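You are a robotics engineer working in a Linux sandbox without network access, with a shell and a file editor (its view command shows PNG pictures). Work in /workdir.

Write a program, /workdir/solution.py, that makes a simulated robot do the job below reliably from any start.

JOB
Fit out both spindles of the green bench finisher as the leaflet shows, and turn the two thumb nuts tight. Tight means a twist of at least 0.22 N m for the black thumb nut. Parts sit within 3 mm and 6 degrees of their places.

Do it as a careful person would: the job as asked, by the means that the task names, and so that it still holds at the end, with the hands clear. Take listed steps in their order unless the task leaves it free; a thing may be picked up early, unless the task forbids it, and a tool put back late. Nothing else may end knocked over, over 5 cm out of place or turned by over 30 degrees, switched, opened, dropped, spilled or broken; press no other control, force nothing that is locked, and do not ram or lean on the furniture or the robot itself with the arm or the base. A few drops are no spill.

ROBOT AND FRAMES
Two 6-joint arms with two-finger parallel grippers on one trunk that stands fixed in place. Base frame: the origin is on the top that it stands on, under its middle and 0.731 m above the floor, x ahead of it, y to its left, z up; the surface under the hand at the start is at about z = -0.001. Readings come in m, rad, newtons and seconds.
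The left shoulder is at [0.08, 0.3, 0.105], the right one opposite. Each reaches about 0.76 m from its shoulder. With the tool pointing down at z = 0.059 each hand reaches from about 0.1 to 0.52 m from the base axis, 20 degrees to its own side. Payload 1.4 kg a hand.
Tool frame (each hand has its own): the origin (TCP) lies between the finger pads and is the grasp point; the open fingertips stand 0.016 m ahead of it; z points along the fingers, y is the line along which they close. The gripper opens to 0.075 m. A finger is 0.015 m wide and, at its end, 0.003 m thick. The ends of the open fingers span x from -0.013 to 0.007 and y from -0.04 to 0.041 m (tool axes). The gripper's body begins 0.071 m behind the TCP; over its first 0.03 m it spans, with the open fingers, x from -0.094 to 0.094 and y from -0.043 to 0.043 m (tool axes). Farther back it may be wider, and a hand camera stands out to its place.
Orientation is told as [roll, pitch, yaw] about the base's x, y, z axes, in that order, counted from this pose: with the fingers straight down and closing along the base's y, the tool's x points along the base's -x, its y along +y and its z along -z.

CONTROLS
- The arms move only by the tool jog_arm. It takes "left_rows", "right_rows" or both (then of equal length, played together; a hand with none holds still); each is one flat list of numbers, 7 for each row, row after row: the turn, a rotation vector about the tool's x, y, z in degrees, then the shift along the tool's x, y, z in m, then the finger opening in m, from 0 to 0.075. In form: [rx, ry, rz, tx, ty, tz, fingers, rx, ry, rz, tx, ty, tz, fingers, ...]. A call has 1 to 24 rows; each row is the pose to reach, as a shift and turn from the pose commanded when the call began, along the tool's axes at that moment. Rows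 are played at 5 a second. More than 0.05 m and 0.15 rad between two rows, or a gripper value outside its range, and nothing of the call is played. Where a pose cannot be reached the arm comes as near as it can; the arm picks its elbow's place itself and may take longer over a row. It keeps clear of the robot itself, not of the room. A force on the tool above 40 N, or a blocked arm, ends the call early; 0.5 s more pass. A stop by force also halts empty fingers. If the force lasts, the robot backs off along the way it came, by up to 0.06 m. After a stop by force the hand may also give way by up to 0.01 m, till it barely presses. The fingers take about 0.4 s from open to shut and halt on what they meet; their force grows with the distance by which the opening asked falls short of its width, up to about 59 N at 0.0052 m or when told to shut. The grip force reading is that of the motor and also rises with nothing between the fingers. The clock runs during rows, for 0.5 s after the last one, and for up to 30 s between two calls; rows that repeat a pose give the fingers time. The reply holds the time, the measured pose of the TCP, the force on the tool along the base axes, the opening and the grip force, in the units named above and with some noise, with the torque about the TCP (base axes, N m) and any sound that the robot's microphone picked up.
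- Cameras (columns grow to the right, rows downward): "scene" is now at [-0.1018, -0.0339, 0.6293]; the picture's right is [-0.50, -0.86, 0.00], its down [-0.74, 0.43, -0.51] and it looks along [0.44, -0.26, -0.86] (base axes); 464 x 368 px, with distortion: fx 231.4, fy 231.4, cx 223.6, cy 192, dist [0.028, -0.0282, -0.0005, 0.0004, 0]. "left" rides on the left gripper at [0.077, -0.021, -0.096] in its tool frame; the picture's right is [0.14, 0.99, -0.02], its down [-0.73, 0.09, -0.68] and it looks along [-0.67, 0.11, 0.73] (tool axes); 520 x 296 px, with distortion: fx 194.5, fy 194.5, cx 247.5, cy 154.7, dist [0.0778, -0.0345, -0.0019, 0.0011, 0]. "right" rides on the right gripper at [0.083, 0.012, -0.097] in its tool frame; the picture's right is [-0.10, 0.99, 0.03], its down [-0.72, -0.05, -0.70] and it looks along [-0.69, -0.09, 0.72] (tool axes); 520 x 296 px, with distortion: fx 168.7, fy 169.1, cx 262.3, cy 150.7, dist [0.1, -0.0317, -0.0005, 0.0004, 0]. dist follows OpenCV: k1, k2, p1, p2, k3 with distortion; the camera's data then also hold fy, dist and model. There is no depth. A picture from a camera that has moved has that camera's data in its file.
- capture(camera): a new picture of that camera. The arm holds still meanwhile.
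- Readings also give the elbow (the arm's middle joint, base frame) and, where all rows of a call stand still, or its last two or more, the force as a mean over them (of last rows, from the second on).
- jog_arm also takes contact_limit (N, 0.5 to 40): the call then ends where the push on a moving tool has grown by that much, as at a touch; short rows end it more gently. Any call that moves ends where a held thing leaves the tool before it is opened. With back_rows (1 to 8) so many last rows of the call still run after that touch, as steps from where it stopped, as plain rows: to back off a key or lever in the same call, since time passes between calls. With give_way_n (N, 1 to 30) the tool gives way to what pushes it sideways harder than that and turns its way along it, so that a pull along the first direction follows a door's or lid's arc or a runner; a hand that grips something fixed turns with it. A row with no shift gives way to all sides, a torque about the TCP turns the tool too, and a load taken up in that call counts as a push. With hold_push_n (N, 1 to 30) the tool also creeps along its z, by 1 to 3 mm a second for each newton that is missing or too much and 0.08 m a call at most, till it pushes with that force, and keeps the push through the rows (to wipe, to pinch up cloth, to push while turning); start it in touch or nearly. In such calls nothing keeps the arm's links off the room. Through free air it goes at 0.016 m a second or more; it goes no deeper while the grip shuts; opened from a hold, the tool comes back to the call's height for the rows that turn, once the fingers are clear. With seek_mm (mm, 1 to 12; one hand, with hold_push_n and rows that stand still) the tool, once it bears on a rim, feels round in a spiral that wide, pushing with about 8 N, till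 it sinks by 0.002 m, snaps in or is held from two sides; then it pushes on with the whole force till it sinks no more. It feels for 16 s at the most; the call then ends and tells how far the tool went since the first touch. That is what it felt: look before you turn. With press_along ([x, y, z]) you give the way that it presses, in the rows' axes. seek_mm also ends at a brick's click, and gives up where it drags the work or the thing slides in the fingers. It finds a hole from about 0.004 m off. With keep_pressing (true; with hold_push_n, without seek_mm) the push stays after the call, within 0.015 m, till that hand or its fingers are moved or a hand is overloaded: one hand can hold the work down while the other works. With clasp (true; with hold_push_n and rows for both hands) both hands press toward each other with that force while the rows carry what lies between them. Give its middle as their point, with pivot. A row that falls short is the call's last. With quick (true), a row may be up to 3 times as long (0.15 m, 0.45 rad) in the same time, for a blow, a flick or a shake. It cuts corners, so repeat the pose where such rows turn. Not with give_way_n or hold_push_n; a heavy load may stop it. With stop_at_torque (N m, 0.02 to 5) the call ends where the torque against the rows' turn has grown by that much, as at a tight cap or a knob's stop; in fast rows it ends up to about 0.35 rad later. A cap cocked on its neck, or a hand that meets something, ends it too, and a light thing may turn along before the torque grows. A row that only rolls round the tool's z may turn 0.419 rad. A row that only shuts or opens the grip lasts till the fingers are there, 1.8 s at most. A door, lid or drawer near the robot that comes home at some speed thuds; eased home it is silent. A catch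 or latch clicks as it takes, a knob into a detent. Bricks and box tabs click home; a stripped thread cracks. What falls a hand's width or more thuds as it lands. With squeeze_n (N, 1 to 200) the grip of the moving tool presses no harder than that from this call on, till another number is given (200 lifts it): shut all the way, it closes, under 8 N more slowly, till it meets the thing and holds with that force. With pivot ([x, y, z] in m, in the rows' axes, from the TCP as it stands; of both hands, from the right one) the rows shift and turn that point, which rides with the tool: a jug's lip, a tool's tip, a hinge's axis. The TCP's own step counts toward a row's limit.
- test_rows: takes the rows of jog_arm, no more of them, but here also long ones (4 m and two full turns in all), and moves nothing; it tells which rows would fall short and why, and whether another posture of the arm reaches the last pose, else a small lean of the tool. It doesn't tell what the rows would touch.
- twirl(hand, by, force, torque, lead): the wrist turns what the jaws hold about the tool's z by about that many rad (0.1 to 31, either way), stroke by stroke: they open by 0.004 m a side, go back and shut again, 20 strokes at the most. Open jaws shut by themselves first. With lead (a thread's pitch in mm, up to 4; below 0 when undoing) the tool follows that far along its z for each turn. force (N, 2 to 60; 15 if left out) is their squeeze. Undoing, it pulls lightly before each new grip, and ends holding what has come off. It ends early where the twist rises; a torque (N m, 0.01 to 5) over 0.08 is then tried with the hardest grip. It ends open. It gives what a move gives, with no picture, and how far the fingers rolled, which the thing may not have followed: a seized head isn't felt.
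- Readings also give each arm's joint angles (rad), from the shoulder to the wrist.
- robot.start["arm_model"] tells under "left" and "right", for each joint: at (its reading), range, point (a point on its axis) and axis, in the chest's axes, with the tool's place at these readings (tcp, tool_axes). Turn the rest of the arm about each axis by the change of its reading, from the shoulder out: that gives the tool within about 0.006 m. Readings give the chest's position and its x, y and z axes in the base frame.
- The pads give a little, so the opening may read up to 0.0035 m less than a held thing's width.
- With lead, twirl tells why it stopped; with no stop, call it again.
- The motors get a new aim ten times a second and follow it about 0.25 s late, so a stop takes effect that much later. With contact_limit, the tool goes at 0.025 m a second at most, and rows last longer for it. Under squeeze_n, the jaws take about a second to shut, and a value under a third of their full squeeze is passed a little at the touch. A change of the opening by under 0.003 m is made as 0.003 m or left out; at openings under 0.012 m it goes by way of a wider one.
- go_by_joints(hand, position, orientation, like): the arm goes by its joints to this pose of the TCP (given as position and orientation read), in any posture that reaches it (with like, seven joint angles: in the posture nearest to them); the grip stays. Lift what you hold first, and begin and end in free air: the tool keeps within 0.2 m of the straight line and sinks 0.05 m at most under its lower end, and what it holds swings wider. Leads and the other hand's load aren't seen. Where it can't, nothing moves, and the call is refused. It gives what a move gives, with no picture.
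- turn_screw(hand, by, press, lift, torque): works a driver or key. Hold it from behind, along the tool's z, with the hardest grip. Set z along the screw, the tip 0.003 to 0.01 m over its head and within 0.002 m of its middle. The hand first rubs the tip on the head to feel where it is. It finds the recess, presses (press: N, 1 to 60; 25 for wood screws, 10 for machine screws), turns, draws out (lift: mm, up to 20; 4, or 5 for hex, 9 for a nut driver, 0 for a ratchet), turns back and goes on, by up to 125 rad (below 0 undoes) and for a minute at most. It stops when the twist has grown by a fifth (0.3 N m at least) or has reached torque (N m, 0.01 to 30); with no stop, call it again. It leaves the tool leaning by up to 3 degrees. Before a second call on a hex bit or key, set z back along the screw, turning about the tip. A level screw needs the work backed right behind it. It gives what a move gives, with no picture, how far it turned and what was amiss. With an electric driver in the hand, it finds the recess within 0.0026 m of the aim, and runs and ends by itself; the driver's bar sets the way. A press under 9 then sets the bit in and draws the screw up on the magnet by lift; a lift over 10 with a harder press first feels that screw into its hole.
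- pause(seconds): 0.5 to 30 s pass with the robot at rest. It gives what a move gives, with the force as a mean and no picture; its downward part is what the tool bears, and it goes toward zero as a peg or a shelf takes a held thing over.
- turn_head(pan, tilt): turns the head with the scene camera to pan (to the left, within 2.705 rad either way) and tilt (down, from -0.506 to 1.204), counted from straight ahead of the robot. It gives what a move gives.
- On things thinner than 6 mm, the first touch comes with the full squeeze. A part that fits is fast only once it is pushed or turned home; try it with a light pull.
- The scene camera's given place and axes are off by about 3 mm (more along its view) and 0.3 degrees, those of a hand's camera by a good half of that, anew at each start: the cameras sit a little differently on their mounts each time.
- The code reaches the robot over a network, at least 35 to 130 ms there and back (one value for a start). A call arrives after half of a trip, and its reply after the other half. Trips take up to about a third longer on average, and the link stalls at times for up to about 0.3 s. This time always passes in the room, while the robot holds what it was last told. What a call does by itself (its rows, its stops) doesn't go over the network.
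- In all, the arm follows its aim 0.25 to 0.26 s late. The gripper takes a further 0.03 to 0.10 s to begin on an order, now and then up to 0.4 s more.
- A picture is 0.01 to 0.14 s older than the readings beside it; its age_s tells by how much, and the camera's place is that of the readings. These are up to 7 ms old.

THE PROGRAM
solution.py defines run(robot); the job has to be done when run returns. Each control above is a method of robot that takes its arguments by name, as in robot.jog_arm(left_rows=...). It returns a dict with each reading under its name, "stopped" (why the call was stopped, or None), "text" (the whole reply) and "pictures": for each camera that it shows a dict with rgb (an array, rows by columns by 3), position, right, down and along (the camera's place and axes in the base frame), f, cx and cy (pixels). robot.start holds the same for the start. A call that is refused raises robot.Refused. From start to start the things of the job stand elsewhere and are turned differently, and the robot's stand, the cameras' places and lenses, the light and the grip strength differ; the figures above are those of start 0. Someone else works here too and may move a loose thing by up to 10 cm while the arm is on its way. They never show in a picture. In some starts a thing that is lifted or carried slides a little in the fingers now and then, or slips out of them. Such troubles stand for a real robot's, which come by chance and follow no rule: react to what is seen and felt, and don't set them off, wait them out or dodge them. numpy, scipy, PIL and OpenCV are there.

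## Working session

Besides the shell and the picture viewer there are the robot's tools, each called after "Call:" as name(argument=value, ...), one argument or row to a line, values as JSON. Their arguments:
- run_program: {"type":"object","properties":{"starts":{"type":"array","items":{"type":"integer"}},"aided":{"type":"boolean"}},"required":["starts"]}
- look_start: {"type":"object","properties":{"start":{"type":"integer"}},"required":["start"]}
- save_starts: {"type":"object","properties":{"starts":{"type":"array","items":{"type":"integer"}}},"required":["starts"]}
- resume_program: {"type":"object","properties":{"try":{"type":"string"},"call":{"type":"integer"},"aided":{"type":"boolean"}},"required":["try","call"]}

Start 0 reads:
clock: 0.0
left_position: [0.3997, 0.2921, 0.1283]
left_orientation: [-0.017, 0.0, 0.003]
left_ft_force: [0.2, 0.0, -0.7]
left_wrist_torque: [-0.01, -0.02, 0.0]
left_width: 0.0749
left_grip_force: 0.0
left_joint angles: [0.012, 0.44, 0.0, 1.274, 1.428, 1.553, 0.017]
left_elbow: [0.1922, 0.298, 0.3439]
right_position: [0.3855, -0.2159, 0.1282]
right_orientation: [0.04, 0.026, 0.018]
right_ft_force: [-0.5, 0.3, -1.7]
right_wrist_torque: [0.1, -0.04, 0.05]
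right_width: 0.0749
right_grip_force: 0.1
right_joint angles: [0.206, 0.44, 0.0, 1.279, 1.442, 1.527, 0.19]
right_elbow: [0.19, -0.273, 0.344]
chest position: [-0.0001, 0.0, 0.1049]
chest axes: [[1.0, 0.0, 0.0], [0.0, 1.0, 0.0], [0.0, 0.0, 1.0]]
head pan, tilt: [-0.527, 1.037]
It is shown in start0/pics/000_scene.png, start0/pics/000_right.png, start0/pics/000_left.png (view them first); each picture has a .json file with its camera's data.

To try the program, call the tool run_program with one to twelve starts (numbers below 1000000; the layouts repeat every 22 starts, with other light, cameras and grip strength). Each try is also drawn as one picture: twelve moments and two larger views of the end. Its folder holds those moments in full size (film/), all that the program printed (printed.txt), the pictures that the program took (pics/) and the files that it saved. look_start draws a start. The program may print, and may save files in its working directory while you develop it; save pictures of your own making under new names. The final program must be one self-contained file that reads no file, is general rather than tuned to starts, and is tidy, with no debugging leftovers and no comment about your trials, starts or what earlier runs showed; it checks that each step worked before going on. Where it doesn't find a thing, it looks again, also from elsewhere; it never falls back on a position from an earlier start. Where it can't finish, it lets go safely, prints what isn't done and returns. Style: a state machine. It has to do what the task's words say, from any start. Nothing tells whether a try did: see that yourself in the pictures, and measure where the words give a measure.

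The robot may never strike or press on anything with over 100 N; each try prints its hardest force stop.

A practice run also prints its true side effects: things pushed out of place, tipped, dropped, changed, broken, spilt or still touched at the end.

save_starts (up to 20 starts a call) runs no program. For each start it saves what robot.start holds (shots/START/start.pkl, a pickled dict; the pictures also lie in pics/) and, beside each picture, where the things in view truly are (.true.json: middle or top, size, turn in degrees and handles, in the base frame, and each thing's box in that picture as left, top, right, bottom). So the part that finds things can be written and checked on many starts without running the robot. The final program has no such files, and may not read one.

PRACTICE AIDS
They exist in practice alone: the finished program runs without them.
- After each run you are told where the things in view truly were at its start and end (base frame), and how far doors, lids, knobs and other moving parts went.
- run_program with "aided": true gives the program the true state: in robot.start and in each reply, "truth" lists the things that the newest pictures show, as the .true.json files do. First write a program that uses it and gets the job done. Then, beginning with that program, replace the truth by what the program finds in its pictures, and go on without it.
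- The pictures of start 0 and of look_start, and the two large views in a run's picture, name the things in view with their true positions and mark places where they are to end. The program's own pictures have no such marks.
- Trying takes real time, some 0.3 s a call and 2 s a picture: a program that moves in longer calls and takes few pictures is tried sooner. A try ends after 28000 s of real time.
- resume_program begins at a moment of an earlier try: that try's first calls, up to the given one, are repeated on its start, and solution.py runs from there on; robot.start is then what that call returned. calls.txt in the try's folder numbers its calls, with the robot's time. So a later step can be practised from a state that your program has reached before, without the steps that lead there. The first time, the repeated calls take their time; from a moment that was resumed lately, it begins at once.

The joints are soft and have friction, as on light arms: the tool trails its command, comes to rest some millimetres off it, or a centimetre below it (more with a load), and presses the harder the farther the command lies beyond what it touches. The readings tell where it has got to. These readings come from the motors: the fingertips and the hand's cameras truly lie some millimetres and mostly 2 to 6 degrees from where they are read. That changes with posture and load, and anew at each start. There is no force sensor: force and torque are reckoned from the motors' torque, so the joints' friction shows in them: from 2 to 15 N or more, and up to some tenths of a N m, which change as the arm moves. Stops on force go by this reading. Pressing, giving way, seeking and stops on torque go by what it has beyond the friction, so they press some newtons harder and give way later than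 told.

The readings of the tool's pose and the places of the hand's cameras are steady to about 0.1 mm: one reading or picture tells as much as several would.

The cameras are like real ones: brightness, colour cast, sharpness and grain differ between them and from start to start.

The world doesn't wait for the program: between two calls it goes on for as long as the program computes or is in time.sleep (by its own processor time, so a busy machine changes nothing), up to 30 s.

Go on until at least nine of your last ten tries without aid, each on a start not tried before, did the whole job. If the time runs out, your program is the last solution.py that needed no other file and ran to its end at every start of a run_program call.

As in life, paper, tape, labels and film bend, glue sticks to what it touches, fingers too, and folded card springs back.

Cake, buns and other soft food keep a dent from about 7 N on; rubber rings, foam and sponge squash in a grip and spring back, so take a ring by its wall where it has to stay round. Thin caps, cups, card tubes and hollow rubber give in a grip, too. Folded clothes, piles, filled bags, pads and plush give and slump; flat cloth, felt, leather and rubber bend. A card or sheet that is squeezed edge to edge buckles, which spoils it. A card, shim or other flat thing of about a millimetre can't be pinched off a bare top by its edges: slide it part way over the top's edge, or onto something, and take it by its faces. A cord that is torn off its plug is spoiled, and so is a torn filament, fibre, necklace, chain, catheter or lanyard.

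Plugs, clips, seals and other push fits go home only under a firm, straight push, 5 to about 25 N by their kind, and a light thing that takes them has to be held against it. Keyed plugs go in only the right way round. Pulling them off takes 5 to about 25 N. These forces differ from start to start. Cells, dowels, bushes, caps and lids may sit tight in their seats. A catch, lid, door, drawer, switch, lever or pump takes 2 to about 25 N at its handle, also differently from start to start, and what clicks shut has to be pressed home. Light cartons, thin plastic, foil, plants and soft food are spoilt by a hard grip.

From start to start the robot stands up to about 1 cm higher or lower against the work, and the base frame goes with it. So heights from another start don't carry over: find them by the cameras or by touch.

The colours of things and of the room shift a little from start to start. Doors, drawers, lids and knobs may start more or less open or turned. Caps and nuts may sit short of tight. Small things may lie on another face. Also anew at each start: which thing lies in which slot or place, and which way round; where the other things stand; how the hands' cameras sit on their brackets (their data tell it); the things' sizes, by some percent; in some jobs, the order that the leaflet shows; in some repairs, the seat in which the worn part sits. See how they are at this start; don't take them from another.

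```bash
cd /workdir; ls -laR . | head -50; cat start0/pics/*.json; nproc; free -g; python3 -V
```

```text
.:
total 16
drwxr-xr-x  4 agent agent 4096 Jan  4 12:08 .
drwxr-xr-x 22 root  root  4096 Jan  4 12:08 ..
drwxr-xr-x  2 agent agent 4096 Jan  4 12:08 pics
drwxr-xr-x  3 agent agent 4096 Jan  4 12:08 start0

./pics:
total 8
drwxr-xr-x 2 agent agent 4096 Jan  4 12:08 .
drwxr-xr-x 4 agent agent 4096 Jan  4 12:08 ..

./start0:
total 12
drwxr-xr-x 3 agent agent 4096 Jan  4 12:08 .
drwxr-xr-x 4 agent agent 4096 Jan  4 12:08 ..
drwxr-xr-x 2 agent agent 4096 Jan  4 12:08 pics

./start0/pics:
total 752
drwxr-xr-x 2 agent agent   4096 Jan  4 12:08 .
drwxr-xr-x 3 agent agent   4096 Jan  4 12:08 ..
-rw-r--r-- 1 agent agent    275 Jan  1  1970 000_left.json
-rw-r--r-- 1 agent agent 221446 Jan  1  1970 000_left.png
-rw-r--r-- 1 agent agent    275 Jan  1  1970 000_right.json
-rw-r--r-- 1 agent agent 256827 Jan  1  1970 000_right.png
-rw-r--r-- 1 agent agent    277 Jan  1  1970 000_scene.json
-rw-r--r-- 1 agent agent 262779 Jan  1  1970 000_scene.png
{"position": [0.3241, 0.2735, 0.225], "right": [-0.1455, 0.9894, 0.001], "down": [0.7268, 0.1062, 0.6786], "along": [0.6713, 0.0995, -0.7345], "f": 194.5, "cx": 247.5, "cy": 154.7, "fy": 194.5, "dist": [0.0778, -0.0345, -0.0019, 0.0011, 0], "model": "radial", "age_s": 0.023}{"position": [0.3046, -0.2106, 0.228], "right": [0.0823, 0.9966, 0.0097], "down": [0.7362, -0.0674, 0.6734], "along": [0.6717, -0.0482, -0.7392], "f": 168.7, "cx": 262.3, "cy": 150.7, "fy": 169.1, "dist": [0.1, -0.0317, -0.0005, 0.0004, 0], "model": "radial", "age_s": 0.038}{"position": [-0.1018, -0.0339, 0.6293], "right": [-0.5036, -0.864, 0.0], "down": [-0.7436, 0.4334, -0.509], "along": [0.4398, -0.2563, -0.8607], "f": 231.4, "cx": 223.6, "cy": 192.0, "fy": 231.4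, "dist": [0.028, -0.0282, -0.0005, 0.0004, 0], "model": "radial", "age_s": 0.028}2
               total        used        free      shared  buff/cache   available
Mem:               3           0           3           0           0           3
Swap:              0           0           0
Python 3.13.15
```

View /workdir/start0/pics/000_scene.png

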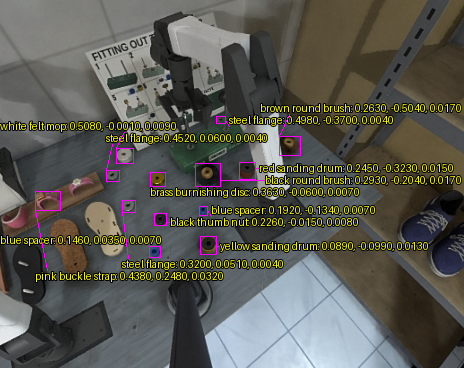

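View /workdir/start0/pics/000_right.png

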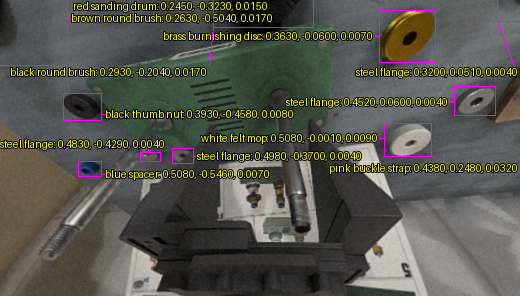

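View /workdir/start0/pics/000_left.png

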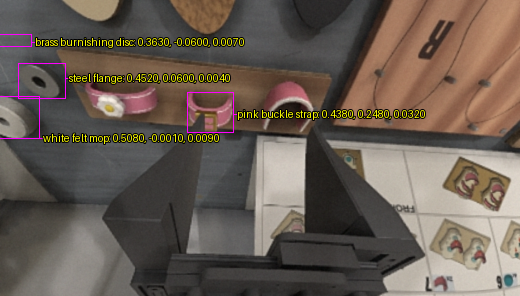

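Call:
save_starts(
  starts=[0,1,2,3,4,5,6,7,8,9,10,11,12,13,14,15,16,17,18,19],
)

```text
shots/0: start.pkl, pics/000_scene.true.json, pics/000_right.true.json, pics/000_left.true.json
shots/1: start.pkl, pics/000_scene.true.json, pics/000_right.true.json, pics/000_left.true.json
shots/2: start.pkl, pics/000_scene.true.json, pics/000_right.true.json, pics/000_left.true.json
shots/3: start.pkl, pics/000_scene.true.json, pics/000_right.true.json, pics/000_left.true.json
shots/4: start.pkl, pics/000_scene.true.json, pics/000_right.true.json, pics/000_left.true.json
shots/5: start.pkl, pics/000_scene.true.json, pics/000_right.true.json, pics/000_left.true.json
shots/6: start.pkl, pics/000_scene.true.json, pics/000_right.true.json, pics/000_left.true.json
shots/7: start.pkl, pics/000_scene.true.json, pics/000_right.true.json, pics/000_left.true.json
shots/8: start.pkl, pics/000_scene.true.json, pics/000_right.true.json, pics/000_left.true.json
shots/9: start.pkl, pics/000_scene.true.json, pics/000_right.true.json, pics/000_left.true.json
shots/10: start.pkl, pics/000_scene.true.json, pics/000_right.true.json, pics/000_left.true.json
shots/11: start.pkl, pics/000_scene.true.json, pics/000_right.true.json, pics/000_left.true.json
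shots/12: start.pkl, pics/000_scene.true.json, pics/000_right.true.json, pics/000_left.true.json
shots/13: start.pkl, pics/000_scene.true.json, pics/000_right.true.json, pics/000_left.true.json
shots/14: start.pkl, pics/000_scene.true.json, pics/000_right.true.json, pics/000_left.true.json
shots/15: start.pkl, pics/000_scene.true.json, pics/000_right.true.json, pics/000_left.true.json
shots/16: start.pkl, pics/000_scene.true.json, pics/000_right.true.json, pics/000_left.true.json
shots/17: start.pkl, pics/000_scene.true.json, pics/000_right.true.json, pics/000_left.true.json
shots/18: start.pkl, pics/000_scene.true.json, pics/000_right.true.json, pics/000_left.true.json
shots/19: start.pkl, pics/000_scene.true.json, pics/000_right.true.json, pics/000_left.true.json
```

```bash
cd /workdir; ls -R shots | head -30; ls pics | head; cat shots/0/pics/*scene*.true.json
```

```text
shots:
0
1
10
11
12
13
14
15
16
17
18
19
2
3
4
5
6
7
8
9

shots/0:
pics
start.pkl

shots/0/pics:
000_left.json
000_left.png
000_left.true.json
{"time_s": 0.0, "things": [{"name": "steel flange", "centre": [0.498, -0.37, 0.004], "size": [0.037, 0.037, 0.01], "yaw": 95.0, "tilt": 0, "foot_top_z": [-0.001, 0.009], "box": [216, 116, 225, 123]}, {"name": "red sanding drum", "centre": [0.245, -0.323, 0.015], "size": [0.05, 0.05, 0.031], "yaw": 104.0, "tilt": 0, "foot_top_z": [-0.001, 0.03], "box": [239, 162, 255, 179]}, {"name": "blue spacer", "centre": [0.192, -0.134, 0.007], "size": [0.024, 0.024, 0.015], "yaw": -72.0, "tilt": 0, "foot_top_z": [-0.001, 0.014], "box": [199, 206, 207, 215]}, {"name": "yellow sanding drum", "centre": [0.089, -0.099, 0.013], "size": [0.041, 0.041, 0.027], "yaw": -36.0, "tilt": 0, "foot_top_z": [-0.001, 0.027], "box": [200, 236, 216, 254]}, {"name": "blue spacer", "centre":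 [0.146, 0.035, 0.007], "size": [0.024, 0.024, 0.015], "yaw": 27.0, "tilt": 0, "foot_top_z": [-0.001, 0.014], "box": [149, 246, 160, 257]}, {"name": "brass burnishing disc", "centre": [0.363, -0.06, 0.007], "size": [0.042, 0.042, 0.015], "yaw": 92.0, "tilt": 0, "foot_top_z": [-0.001, 0.015], "box": [150, 172, 165, 186]}, {"name": "steel flange", "centre": [0.452, 0.06, 0.004], "size": [0.037, 0.037, 0.01], "yaw": -140.0, "tilt": 0, "foot_top_z": [-0.001, 0.009], "box": [106, 170, 119, 181]}, {"name": "steel flange", "centre": [0.32, 0.051, 0.004], "size": [0.037, 0.037, 0.01], "yaw": 81.0, "tilt": 0, "foot_top_z": [-0.001, 0.009], "box": [122, 200, 135, 212]}, {"name": "black round brush", "centre": [0.293, -0.204, 0.017], "size": [0.077, 0.077, 0.035], "yaw": -32.0, "tilt": 0, "foot_top_z": [-0.001, 0.034], "box": [195, 163, 220, 186]}, {"name": "white felt mop", "centre": [0.508, -0.001, 0.009], "size": [0.052, 0.052, 0.019], "yaw": -24.0, "tilt": 0, "foot_top_z": [-0.001, 0.019], "box": [116, 148, 133, 163]}, {"name": "blue spacer", "centre": [0.508, -0.546, 0.007], "size": [0.024, 0.024, 0.015], "yaw": 109.0, "tilt": 0, "foot_top_z": [-0.001, 0.014]}, {"name": "brown round brush", "centre": [0.263, -0.504, 0.017], "size": [0.077, 0.077, 0.035], "yaw": -115.0, "tilt": 0, "foot_top_z": [-0.001, 0.034], "box": [279, 136, 300, 155]}, {"name": "steel flange", "centre": [0.483, -0.429, 0.004], "size": [0.037, 0.037, 0.01], "yaw": 96.0, "tilt": 0, "foot_top_z": [-0.001, 0.009]}, {"name": "black thumb nut", "centre": [0.226, -0.015, 0.008], "size": [0.033, 0.033, 0.017], "yaw": -64.0, "tilt": 0, "foot_top_z": [-0.001, 0.017], "box": [154, 213, 166, 225]}, {"name": "black thumb nut", "centre": [0.393, -0.458, 0.008], "size": [0.033, 0.033, 0.017], "yaw": 162.0, "tilt": 0, "foot_top_z":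 [-0.001, 0.017]}, {"name": "pink buckle strap", "centre": [0.438, 0.248, 0.032], "size": [0.02, 0.049, 0.056], "yaw": 4.0, "tilt": 0, "foot_top_z": [0.004, 0.06], "box": [35, 191, 60, 210]}]}
```

Call:
save_starts(
  starts=[20,21,22,23,24,25,26,27,28,29,30,31,32,33,34,35,36,37,38,39],
)

```text
shots/20: start.pkl, pics/000_scene.true.json, pics/000_right.true.json, pics/000_left.true.json
shots/21: start.pkl, pics/000_scene.true.json, pics/000_right.true.json, pics/000_left.true.json
shots/22: start.pkl, pics/000_scene.true.json, pics/000_right.true.json, pics/000_left.true.json
shots/23: start.pkl, pics/000_scene.true.json, pics/000_right.true.json, pics/000_left.true.json
shots/24: start.pkl, pics/000_scene.true.json, pics/000_right.true.json, pics/000_left.true.json
shots/25: start.pkl, pics/000_scene.true.json, pics/000_right.true.json, pics/000_left.true.json
shots/26: start.pkl, pics/000_scene.true.json, pics/000_right.true.json, pics/000_left.true.json
shots/27: start.pkl, pics/000_scene.true.json, pics/000_right.true.json, pics/000_left.true.json
shots/28: start.pkl, pics/000_scene.true.json, pics/000_right.true.json, pics/000_left.true.json
shots/29: start.pkl, pics/000_scene.true.json, pics/000_right.true.json, pics/000_left.true.json
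shots/30: start.pkl, pics/000_scene.true.json, pics/000_right.true.json, pics/000_left.true.json
shots/31: start.pkl, pics/000_scene.true.json, pics/000_right.true.json, pics/000_left.true.json
shots/32: start.pkl, pics/000_scene.true.json, pics/000_right.true.json, pics/000_left.true.json
shots/33: start.pkl, pics/000_scene.true.json, pics/000_right.true.json, pics/000_left.true.json
shots/34: start.pkl, pics/000_scene.true.json, pics/000_right.true.json, pics/000_left.true.json
shots/35: start.pkl, pics/000_scene.true.json, pics/000_right.true.json, pics/000_left.true.json
shots/36: start.pkl, pics/000_scene.true.json, pics/000_right.true.json, pics/000_left.true.json
shots/37: start.pkl, pics/000_scene.true.json, pics/000_right.true.json, pics/000_left.true.json
shots/38: start.pkl, pics/000_scene.true.json, pics/000_right.true.json, pics/000_left.true.json
shots/39: start.pkl, pics/000_scene.true.json, pics/000_right.true.json, pics/000_left.true.json
```

```bash
cd /workdir; mkdir -p dev v; cat > dev/a.py <<'E'
import pickle, json, numpy as np, cv2
s=pickle.load(open('shots/0/start.pkl','rb'))
for k,v in s.items():
    if k=='pictures':
        for c,p in v.items():
            print(c,{a:(b if a!='rgb' else b.shape) for a,b in p.items()})
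    else: print(k,v)
for c in ['scene','right','left']:
    t=json.load(open(f'shots/0/pics/000_{c}.true.json'))
    print(c,t.keys())
    for x in t['things']: print(x)
ims=[cv2.imread(f'shots/{i}/pics/000_scene.png') for i in range(24)]
for k in range(2):
    cv2.imwrite(f'v/m{k}.png',np.vstack([np.hstack(ims[k*12+r*4:k*12+r*4+4]) for r in range(3)]))
cv2.imwrite('v/a.png',cv2.resize(ims[0],None,fx=3,fy=3,interpolation=cv2.INTER_CUBIC))
E
python3 dev/a.py; pip list 2>/dev/null; which gcc g++ cc
```

```text
stopped None
text clock: 0.0
left_position: [0.3997, 0.2921, 0.1283]
left_orientation: [-0.017, 0.0, 0.003]
left_ft_force: [0.2, 0.0, -0.7]
left_wrist_torque: [-0.01, -0.02, 0.0]
left_width: 0.0749
left_grip_force: 0.0
left_joint angles: [0.012, 0.44, 0.0, 1.274, 1.428, 1.553, 0.017]
left_elbow: [0.1922, 0.298, 0.3439]
right_position: [0.3855, -0.2159, 0.1282]
right_orientation: [0.04, 0.026, 0.018]
right_ft_force: [-0.5, 0.3, -1.7]
right_wrist_torque: [0.1, -0.04, 0.05]
right_width: 0.0749
right_grip_force: 0.1
right_joint angles: [0.206, 0.44, 0.0, 1.279, 1.442, 1.527, 0.19]
right_elbow: [0.19, -0.273, 0.344]
chest position: [-0.0001, 0.0, 0.1049]
chest axes: [[1.0, 0.0, 0.0], [0.0, 1.0, 0.0], [0.0, 0.0, 1.0]]
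head pan, tilt: [-0.527, 1.037]
clock 0.0
left_position [0.3997, 0.2921, 0.1283]
left_orientation [-0.017, 0.0, 0.003]
left_ft_force [0.2, 0.0, -0.7]
left_wrist_torque [-0.01, -0.02, 0.0]
left_width 0.0749
left_grip_force 0.0
left_joint angles [0.012, 0.44, 0.0, 1.274, 1.428, 1.553, 0.017]
left_elbow [0.1922, 0.298, 0.3439]
right_position [0.3855, -0.2159, 0.1282]
right_orientation [0.04, 0.026, 0.018]
right_ft_force [-0.5, 0.3, -1.7]
right_wrist_torque [0.1, -0.04, 0.05]
right_width 0.0749
right_grip_force 0.1
right_joint angles [0.206, 0.44, 0.0, 1.279, 1.442, 1.527, 0.19]
right_elbow [0.19, -0.273, 0.344]
chest position [-0.0001, 0.0, 0.1049]
chest axes [[1.0, 0.0, 0.0], [0.0, 1.0, 0.0], [0.0, 0.0, 1.0]]
head pan, tilt [-0.527, 1.037]
scene {'position': array([-0.1018, -0.0339,  0.6293]), 'right': array([-0.5036, -0.864 ,  0.    ]), 'down': array([-0.7436,  0.4334, -0.509 ]), 'along': array([ 0.4398, -0.2563, -0.8607]), 'f': 231.4, 'cx': 223.6, 'cy': 192.0, 'fy': 231.4, 'dist': array([ 0.028 , -0.0282, -0.0005,  0.0004,  0.    ]), 'model': 'radial', 'age_s': 0.028, 'rgb': (368, 464, 3)}
right {'position': array([ 0.3046, -0.2106,  0.228 ]), 'right': array([0.0823, 0.9966, 0.0097]), 'down': array([ 0.7362, -0.0674,  0.6734]), 'along': array([ 0.6717, -0.0482, -0.7392]), 'f': 168.7, 'cx': 262.3, 'cy': 150.7, 'fy': 169.1, 'dist': array([ 0.1   , -0.0317, -0.0005,  0.0004,  0.    ]), 'model': 'radial', 'age_s': 0.038, 'rgb': (296, 520, 3)}
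left {'position': array([0.3241, 0.2735, 0.225 ]), 'right': array([-0.1455,  0.9894,  0.001 ]), 'down': array([0.7268, 0.1062, 0.6786]), 'along': array([ 0.6713,  0.0995, -0.7345]), 'f': 194.5, 'cx': 247.5, 'cy': 154.7, 'fy': 194.5, 'dist': array([ 0.0778, -0.0345, -0.0019,  0.0011,  0.    ]), 'model': 'radial', 'age_s': 0.023, 'rgb': (296, 520, 3)}
arm_model {'left': {'at': [0.01292, 0.43982, 0.0, 1.27357, 1.42785, 1.55422, 0.01693], 'range': [[-2.58309, 3.01942], [-1.53589, 2.05949], [0.0, 0.0], [0.03491, 3.05433], [-1.53589, 1.53589], [0.03491, 3.10669], [-2.05949, 2.05949]], 'point': [[0.06, 0.3, -0.0409], [0.08, 0.2997, 0.0], [0.08, 0.2997, 0.0], [0.1924, 0.2983, 0.2389], [0.4434, 0.295, 0.2635], [0.4829, 0.2945, 0.1895], [0.4434, 0.2944, 0.1542]], 'axis': [[0.0, 0.0, -1.0], [0.013, 0.9999, 0.0], [0.0, 0.0, 0.0], [0.013, 0.9999, 0.0], [0.013, 0.9999, 0.0], [0.9999, -0.013, 0.0004], [-0.0002, 0.0166, 0.9999]], 'slides': [False, False, False, False, False, False, False], 'tcp': [0.3995, 0.2921, 0.0232], 'tool_axes': [[-1.0, -0.0039, -0.0001], [-0.0039, 0.9999, -0.0166], [0.0002, -0.0166, -0.9999]]}, 'right': {'at': [0.2063, 0.43965, 0.0, 1.27985, 1.44112, 1.52646, 0.18937], 'range': [[-2.58309, 3.01942], [-1.53589, 2.05949], [0.0, 0.0], [0.03491, 3.05433], [-1.53589, 1.53589], [0.03491, 3.10669], [-2.05949, 2.05949]], 'point': [[0.06, -0.3, -0.0409], [0.0796, -0.2959, 0.0], [0.0796, -0.2959, 0.0], [0.1896, -0.2729, 0.2389], [0.4354, -0.2214, 0.262], [0.4727, -0.2136, 0.1872], [0.4331, -0.2203, 0.1527]], 'axis': [[0.0, 0.0, 1.0], [-0.2049, 0.9788, 0.0], [0.0, 0.0, 0.0], [-0.2049, 0.9788, 0.0], [-0.2049, 0.9788, 0.0], [-0.9786, -0.2048, 0.019], [-0.0277, 0.0395, -0.9988]], 'slides': [False, False, False, False, False, False, False], 'tcp': [0.3855, -0.2159, 0.0231], 'tool_axes':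 [[-0.9995, -0.017, 0.027], [-0.0159, 0.9991, 0.0399], [-0.0277, 0.0395, -0.9988]]}}
scene dict_keys(['time_s', 'things'])
{'name': 'steel flange', 'centre': [0.498, -0.37, 0.004], 'size': [0.037, 0.037, 0.01], 'yaw': 95.0, 'tilt': 0, 'foot_top_z': [-0.001, 0.009], 'box': [216, 116, 225, 123]}
{'name': 'red sanding drum', 'centre': [0.245, -0.323, 0.015], 'size': [0.05, 0.05, 0.031], 'yaw': 104.0, 'tilt': 0, 'foot_top_z': [-0.001, 0.03], 'box': [239, 162, 255, 179]}
{'name': 'blue spacer', 'centre': [0.192, -0.134, 0.007], 'size': [0.024, 0.024, 0.015], 'yaw': -72.0, 'tilt': 0, 'foot_top_z': [-0.001, 0.014], 'box': [199, 206, 207, 215]}
{'name': 'yellow sanding drum', 'centre': [0.089, -0.099, 0.013], 'size': [0.041, 0.041, 0.027], 'yaw': -36.0, 'tilt': 0, 'foot_top_z': [-0.001, 0.027], 'box': [200, 236, 216, 254]}
{'name': 'blue spacer', 'centre': [0.146, 0.035, 0.007], 'size': [0.024, 0.024, 0.015], 'yaw': 27.0, 'tilt': 0, 'foot_top_z': [-0.001, 0.014], 'box': [149, 246, 160, 257]}
{'name': 'brass burnishing disc', 'centre': [0.363, -0.06, 0.007], 'size': [0.042, 0.042, 0.015], 'yaw': 92.0, 'tilt': 0, 'foot_top_z': [-0.001, 0.015], 'box': [150, 172, 165, 186]}
{'name': 'steel flange', 'centre': [0.452, 0.06, 0.004], 'size': [0.037, 0.037, 0.01], 'yaw': -140.0, 'tilt': 0, 'foot_top_z': [-0.001, 0.009], 'box': [106, 170, 119, 181]}
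{'name': 'steel flange', 'centre': [0.32, 0.051, 0.004], 'size': [0.037, 0.037, 0.01], 'yaw': 81.0, 'tilt': 0, 'foot_top_z': [-0.001, 0.009], 'box': [122, 200, 135, 212]}
{'name': 'black round brush', 'centre': [0.293, -0.204, 0.017], 'size': [0.077, 0.077, 0.035], 'yaw': -32.0, 'tilt': 0, 'foot_top_z': [-0.001, 0.034], 'box': [195, 163, 220, 186]}
{'name': 'white felt mop', 'centre': [0.508, -0.001, 0.009], 'size': [0.052, 0.052, 0.019], 'yaw': -24.0, 'tilt': 0, 'foot_top_z': [-0.001, 0.019], 'box': [116, 148, 133, 163]}
{'name': 'blue spacer', 'centre': [0.508, -0.546, 0.007], 'size': [0.024, 0.024, 0.015], 'yaw': 109.0, 'tilt': 0, 'foot_top_z': [-0.001, 0.014]}
{'name': 'brown round brush', 'centre': [0.263, -0.504, 0.017], 'size': [0.077, 0.077, 0.035], 'yaw': -115.0, 'tilt': 0, 'foot_top_z': [-0.001, 0.034], 'box': [279, 136, 300, 155]}
{'name': 'steel flange', 'centre': [0.483, -0.429, 0.004], 'size': [0.037, 0.037, 0.01], 'yaw': 96.0, 'tilt': 0, 'foot_top_z': [-0.001, 0.009]}
{'name': 'black thumb nut', 'centre': [0.226, -0.015, 0.008], 'size': [0.033, 0.033, 0.017], 'yaw': -64.0, 'tilt': 0, 'foot_top_z': [-0.001, 0.017], 'box': [154, 213, 166, 225]}
{'name': 'black thumb nut', 'centre': [0.393, -0.458, 0.008], 'size': [0.033, 0.033, 0.017], 'yaw': 162.0, 'tilt': 0, 'foot_top_z': [-0.001, 0.017]}
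{'name': 'pink buckle strap', 'centre': [0.438, 0.248, 0.032], 'size': [0.02, 0.049, 0.056], 'yaw': 4.0, 'tilt': 0, 'foot_top_z': [0.004, 0.06], 'box': [35, 191, 60, 210]}
right dict_keys(['time_s', 'things'])
{'name': 'steel flange', 'centre': [0.498, -0.37, 0.004], 'size': [0.037, 0.037, 0.01], 'yaw': 95.0, 'tilt': 0, 'foot_top_z': [-0.001, 0.009], 'box': [172, 148, 193, 163]}
{'name': 'red sanding drum', 'centre': [0.245, -0.323, 0.015], 'size': [0.05, 0.05, 0.031], 'yaw': 104.0, 'tilt': 0, 'foot_top_z': [-0.001, 0.03], 'box': [73, -63, 137, -43]}
{'name': 'blue spacer', 'centre': [0.192, -0.134, 0.007], 'size': [0.024, 0.024, 0.015], 'yaw': -72.0, 'tilt': 0, 'foot_top_z': [-0.001, 0.014]}
{'name': 'yellow sanding drum', 'centre': [0.089, -0.099, 0.013], 'size': [0.041, 0.041, 0.027], 'yaw': -36.0, 'tilt': 0, 'foot_top_z': [-0.001, 0.027]}
{'name': 'blue spacer', 'centre': [0.146, 0.035, 0.007], 'size': [0.024, 0.024, 0.015], 'yaw': 27.0, 'tilt': 0, 'foot_top_z': [-0.001, 0.014]}
{'name': 'brass burnishing disc', 'centre': [0.363, -0.06, 0.007], 'size': [0.042, 0.042, 0.015], 'yaw': 92.0, 'tilt': 0, 'foot_top_z': [-0.001, 0.015], 'box': [379, 10, 435, 62]}
{'name': 'steel flange', 'centre': [0.452, 0.06, 0.004], 'size': [0.037, 0.037, 0.01], 'yaw': -140.0, 'tilt': 0, 'foot_top_z': [-0.001, 0.009], 'box': [454, 86, 495, 115]}
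{'name': 'steel flange', 'centre': [0.32, 0.051, 0.004], 'size': [0.037, 0.037, 0.01], 'yaw': 81.0, 'tilt': 0, 'foot_top_z': [-0.001, 0.009], 'box': [497, -41, 531, 21]}
{'name': 'black round brush', 'centre': [0.293, -0.204, 0.017], 'size': [0.077, 0.077, 0.035], 'yaw': -32.0, 'tilt': 0, 'foot_top_z': [-0.001, 0.034], 'box': [213, -63, 313, 27]}
{'name': 'white felt mop', 'centre': [0.508, -0.001, 0.009], 'size': [0.052, 0.052, 0.019], 'yaw': -24.0, 'tilt': 0, 'foot_top_z': [-0.001, 0.019], 'box': [384, 123, 431, 156]}
{'name': 'blue spacer', 'centre': [0.508, -0.546, 0.007], 'size': [0.024, 0.024, 0.015], 'yaw': 109.0, 'tilt': 0, 'foot_top_z': [-0.001, 0.014], 'box': [78, 161, 101, 176]}
{'name': 'brown round brush', 'centre': [0.263, -0.504, 0.017], 'size': [0.077, 0.077, 0.035], 'yaw': -115.0, 'tilt': 0, 'foot_top_z': [-0.001, 0.034], 'box': [-7, -33, 67, 65]}
{'name': 'steel flange', 'centre': [0.483, -0.429, 0.004], 'size': [0.037, 0.037, 0.01], 'yaw': 96.0, 'tilt': 0, 'foot_top_z': [-0.001, 0.009], 'box': [140, 152, 160, 161]}
{'name': 'black thumb nut', 'centre': [0.226, -0.015, 0.008], 'size': [0.033, 0.033, 0.017], 'yaw': -64.0, 'tilt': 0, 'foot_top_z': [-0.001, 0.017]}
{'name': 'black thumb nut', 'centre': [0.393, -0.458, 0.008], 'size': [0.033, 0.033, 0.017], 'yaw': 162.0, 'tilt': 0, 'foot_top_z': [-0.001, 0.017], 'box': [63, 93, 101, 120]}
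{'name': 'pink buckle strap', 'centre': [0.438, 0.248, 0.032], 'size': [0.02, 0.049, 0.056], 'yaw': 4.0, 'tilt': 0, 'foot_top_z': [0.004, 0.06], 'box': [550, 90, 559, 104]}
left dict_keys(['time_s', 'things'])
{'name': 'steel flange', 'centre': [0.498, -0.37, 0.004], 'size': [0.037, 0.037, 0.01], 'yaw': 95.0, 'tilt': 0, 'foot_top_z': [-0.001, 0.009]}
{'name': 'red sanding drum', 'centre': [0.245, -0.323, 0.015], 'size': [0.05, 0.05, 0.031], 'yaw': 104.0, 'tilt': 0, 'foot_top_z': [-0.001, 0.03]}
{'name': 'blue spacer', 'centre': [0.192, -0.134, 0.007], 'size': [0.024, 0.024, 0.015], 'yaw': -72.0, 'tilt': 0, 'foot_top_z': [-0.001, 0.014]}
{'name': 'yellow sanding drum', 'centre': [0.089, -0.099, 0.013], 'size': [0.041, 0.041, 0.027], 'yaw': -36.0, 'tilt': 0, 'foot_top_z': [-0.001, 0.027]}
{'name': 'blue spacer', 'centre': [0.146, 0.035, 0.007], 'size': [0.024, 0.024, 0.015], 'yaw': 27.0, 'tilt': 0, 'foot_top_z': [-0.001, 0.014]}
{'name': 'brass burnishing disc', 'centre': [0.363, -0.06, 0.007], 'size': [0.042, 0.042, 0.015], 'yaw': 92.0, 'tilt': 0, 'foot_top_z': [-0.001, 0.015], 'box': [-1, 34, 31, 46]}
{'name': 'steel flange', 'centre': [0.452, 0.06, 0.004], 'size': [0.037, 0.037, 0.01], 'yaw': -140.0, 'tilt': 0, 'foot_top_z': [-0.001, 0.009], 'box': [18, 63, 65, 98]}
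{'name': 'steel flange', 'centre': [0.32, 0.051, 0.004], 'size': [0.037, 0.037, 0.01], 'yaw': 81.0, 'tilt': 0, 'foot_top_z': [-0.001, 0.009]}
{'name': 'black round brush', 'centre': [0.293, -0.204, 0.017], 'size': [0.077, 0.077, 0.035], 'yaw': -32.0, 'tilt': 0, 'foot_top_z': [-0.001, 0.034]}
{'name': 'white felt mop', 'centre': [0.508, -0.001, 0.009], 'size': [0.052, 0.052, 0.019], 'yaw': -24.0, 'tilt': 0, 'foot_top_z': [-0.001, 0.019], 'box': [-21, 96, 39, 138]}
{'name': 'blue spacer', 'centre': [0.508, -0.546, 0.007], 'size': [0.024, 0.024, 0.015], 'yaw': 109.0, 'tilt': 0, 'foot_top_z': [-0.001, 0.014]}
{'name': 'brown round brush', 'centre': [0.263, -0.504, 0.017], 'size': [0.077, 0.077, 0.035], 'yaw': -115.0, 'tilt': 0, 'foot_top_z': [-0.001, 0.034]}
{'name': 'steel flange', 'centre': [0.483, -0.429, 0.004], 'size': [0.037, 0.037, 0.01], 'yaw': 96.0, 'tilt': 0, 'foot_top_z': [-0.001, 0.009]}
{'name': 'black thumb nut', 'centre': [0.226, -0.015, 0.008], 'size': [0.033, 0.033, 0.017], 'yaw': -64.0, 'tilt': 0, 'foot_top_z': [-0.001, 0.017]}
{'name': 'black thumb nut', 'centre': [0.393, -0.458, 0.008], 'size': [0.033, 0.033, 0.017], 'yaw': 162.0, 'tilt': 0, 'foot_top_z': [-0.001, 0.017]}
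{'name': 'pink buckle strap', 'centre': [0.438, 0.248, 0.032], 'size': [0.02, 0.049, 0.056], 'yaw': 4.0, 'tilt': 0, 'foot_top_z': [0.004, 0.06], 'box': [187, 92, 233, 132]}which: no gcc in (/usr/local/sbin:/usr/local/bin:/usr/sbin:/usr/bin:/sbin:/bin)
which: no g++ in (/usr/local/sbin:/usr/local/bin:/usr/sbin:/usr/bin:/sbin:/bin)
which: no cc in (/usr/local/sbin:/usr/local/bin:/usr/sbin:/usr/bin:/sbin:/bin)
```

View /workdir/v/a.png

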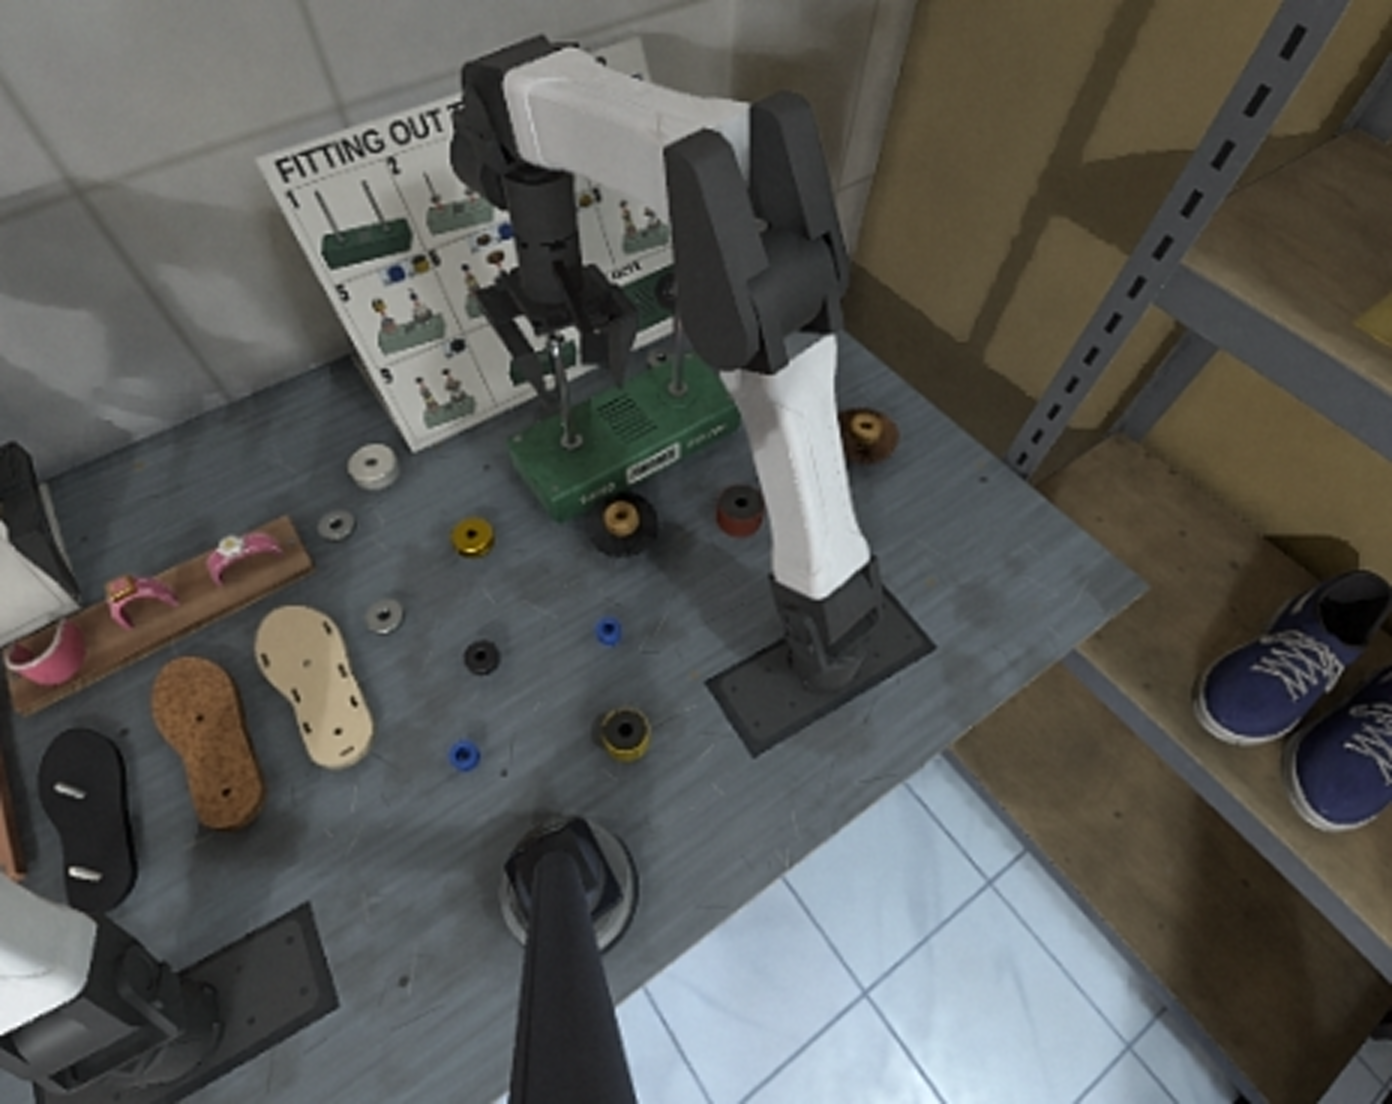

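View /workdir/v/m0.png

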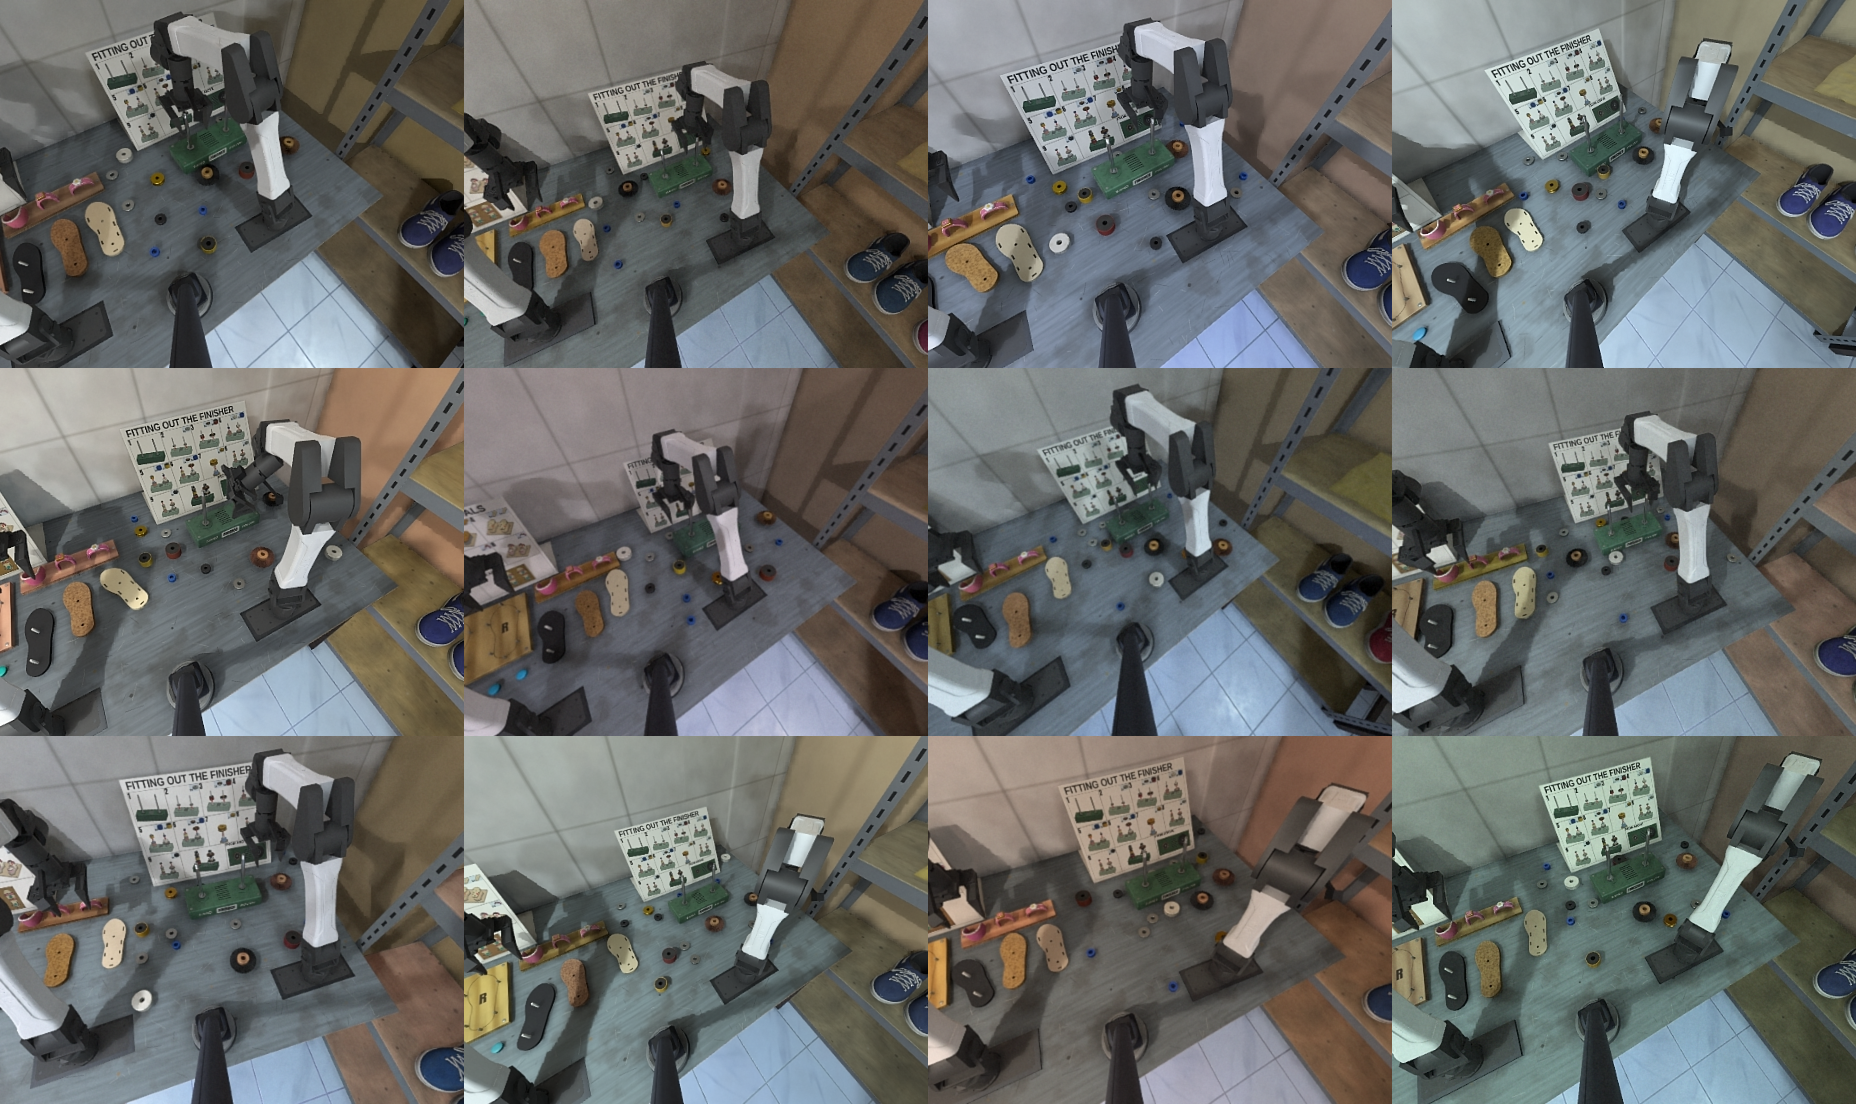

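Call:
look_start(
  start=11,
)

```text
clock: 0.0
left_position: [0.3994, 0.2916, 0.1153]
left_orientation: [-0.021, -0.001, 0.005]
left_ft_force: [-0.2, -0.1, -0.9]
left_wrist_torque: [-0.01, 0.01, 0.01]
left_width: 0.075
left_grip_force: 0.0
left_joint angles: [0.012, 0.433, 0.0, 1.333, 1.374, 1.55, 0.017]
left_elbow: [0.191, 0.298, 0.345]
right_position: [0.1906, -0.6287, 0.1148]
right_orientation: [-0.005, -0.01, -0.025]
right_ft_force: [-0.8, -0.2, -0.5]
right_wrist_torque: [-0.02, -0.07, -0.04]
right_width: 0.075
right_grip_force: 0.0
right_joint angles: [-1.087, 0.382, 0.0, 1.405, 1.344, 1.564, -1.063]
right_elbow: [0.1149, -0.4049, 0.3499]
chest position: [0.0001, -0.0, 0.1049]
chest axes: [[1.0, 0.0, 0.0], [0.0, 1.0, 0.0], [0.0, 0.0, 1.0]]
head pan, tilt: [-0.456, 1.021]
pictures: runs/003_start11/pics/000_scene.png, runs/003_start11/pics/000_right.png, runs/003_start11/pics/000_left.png
```

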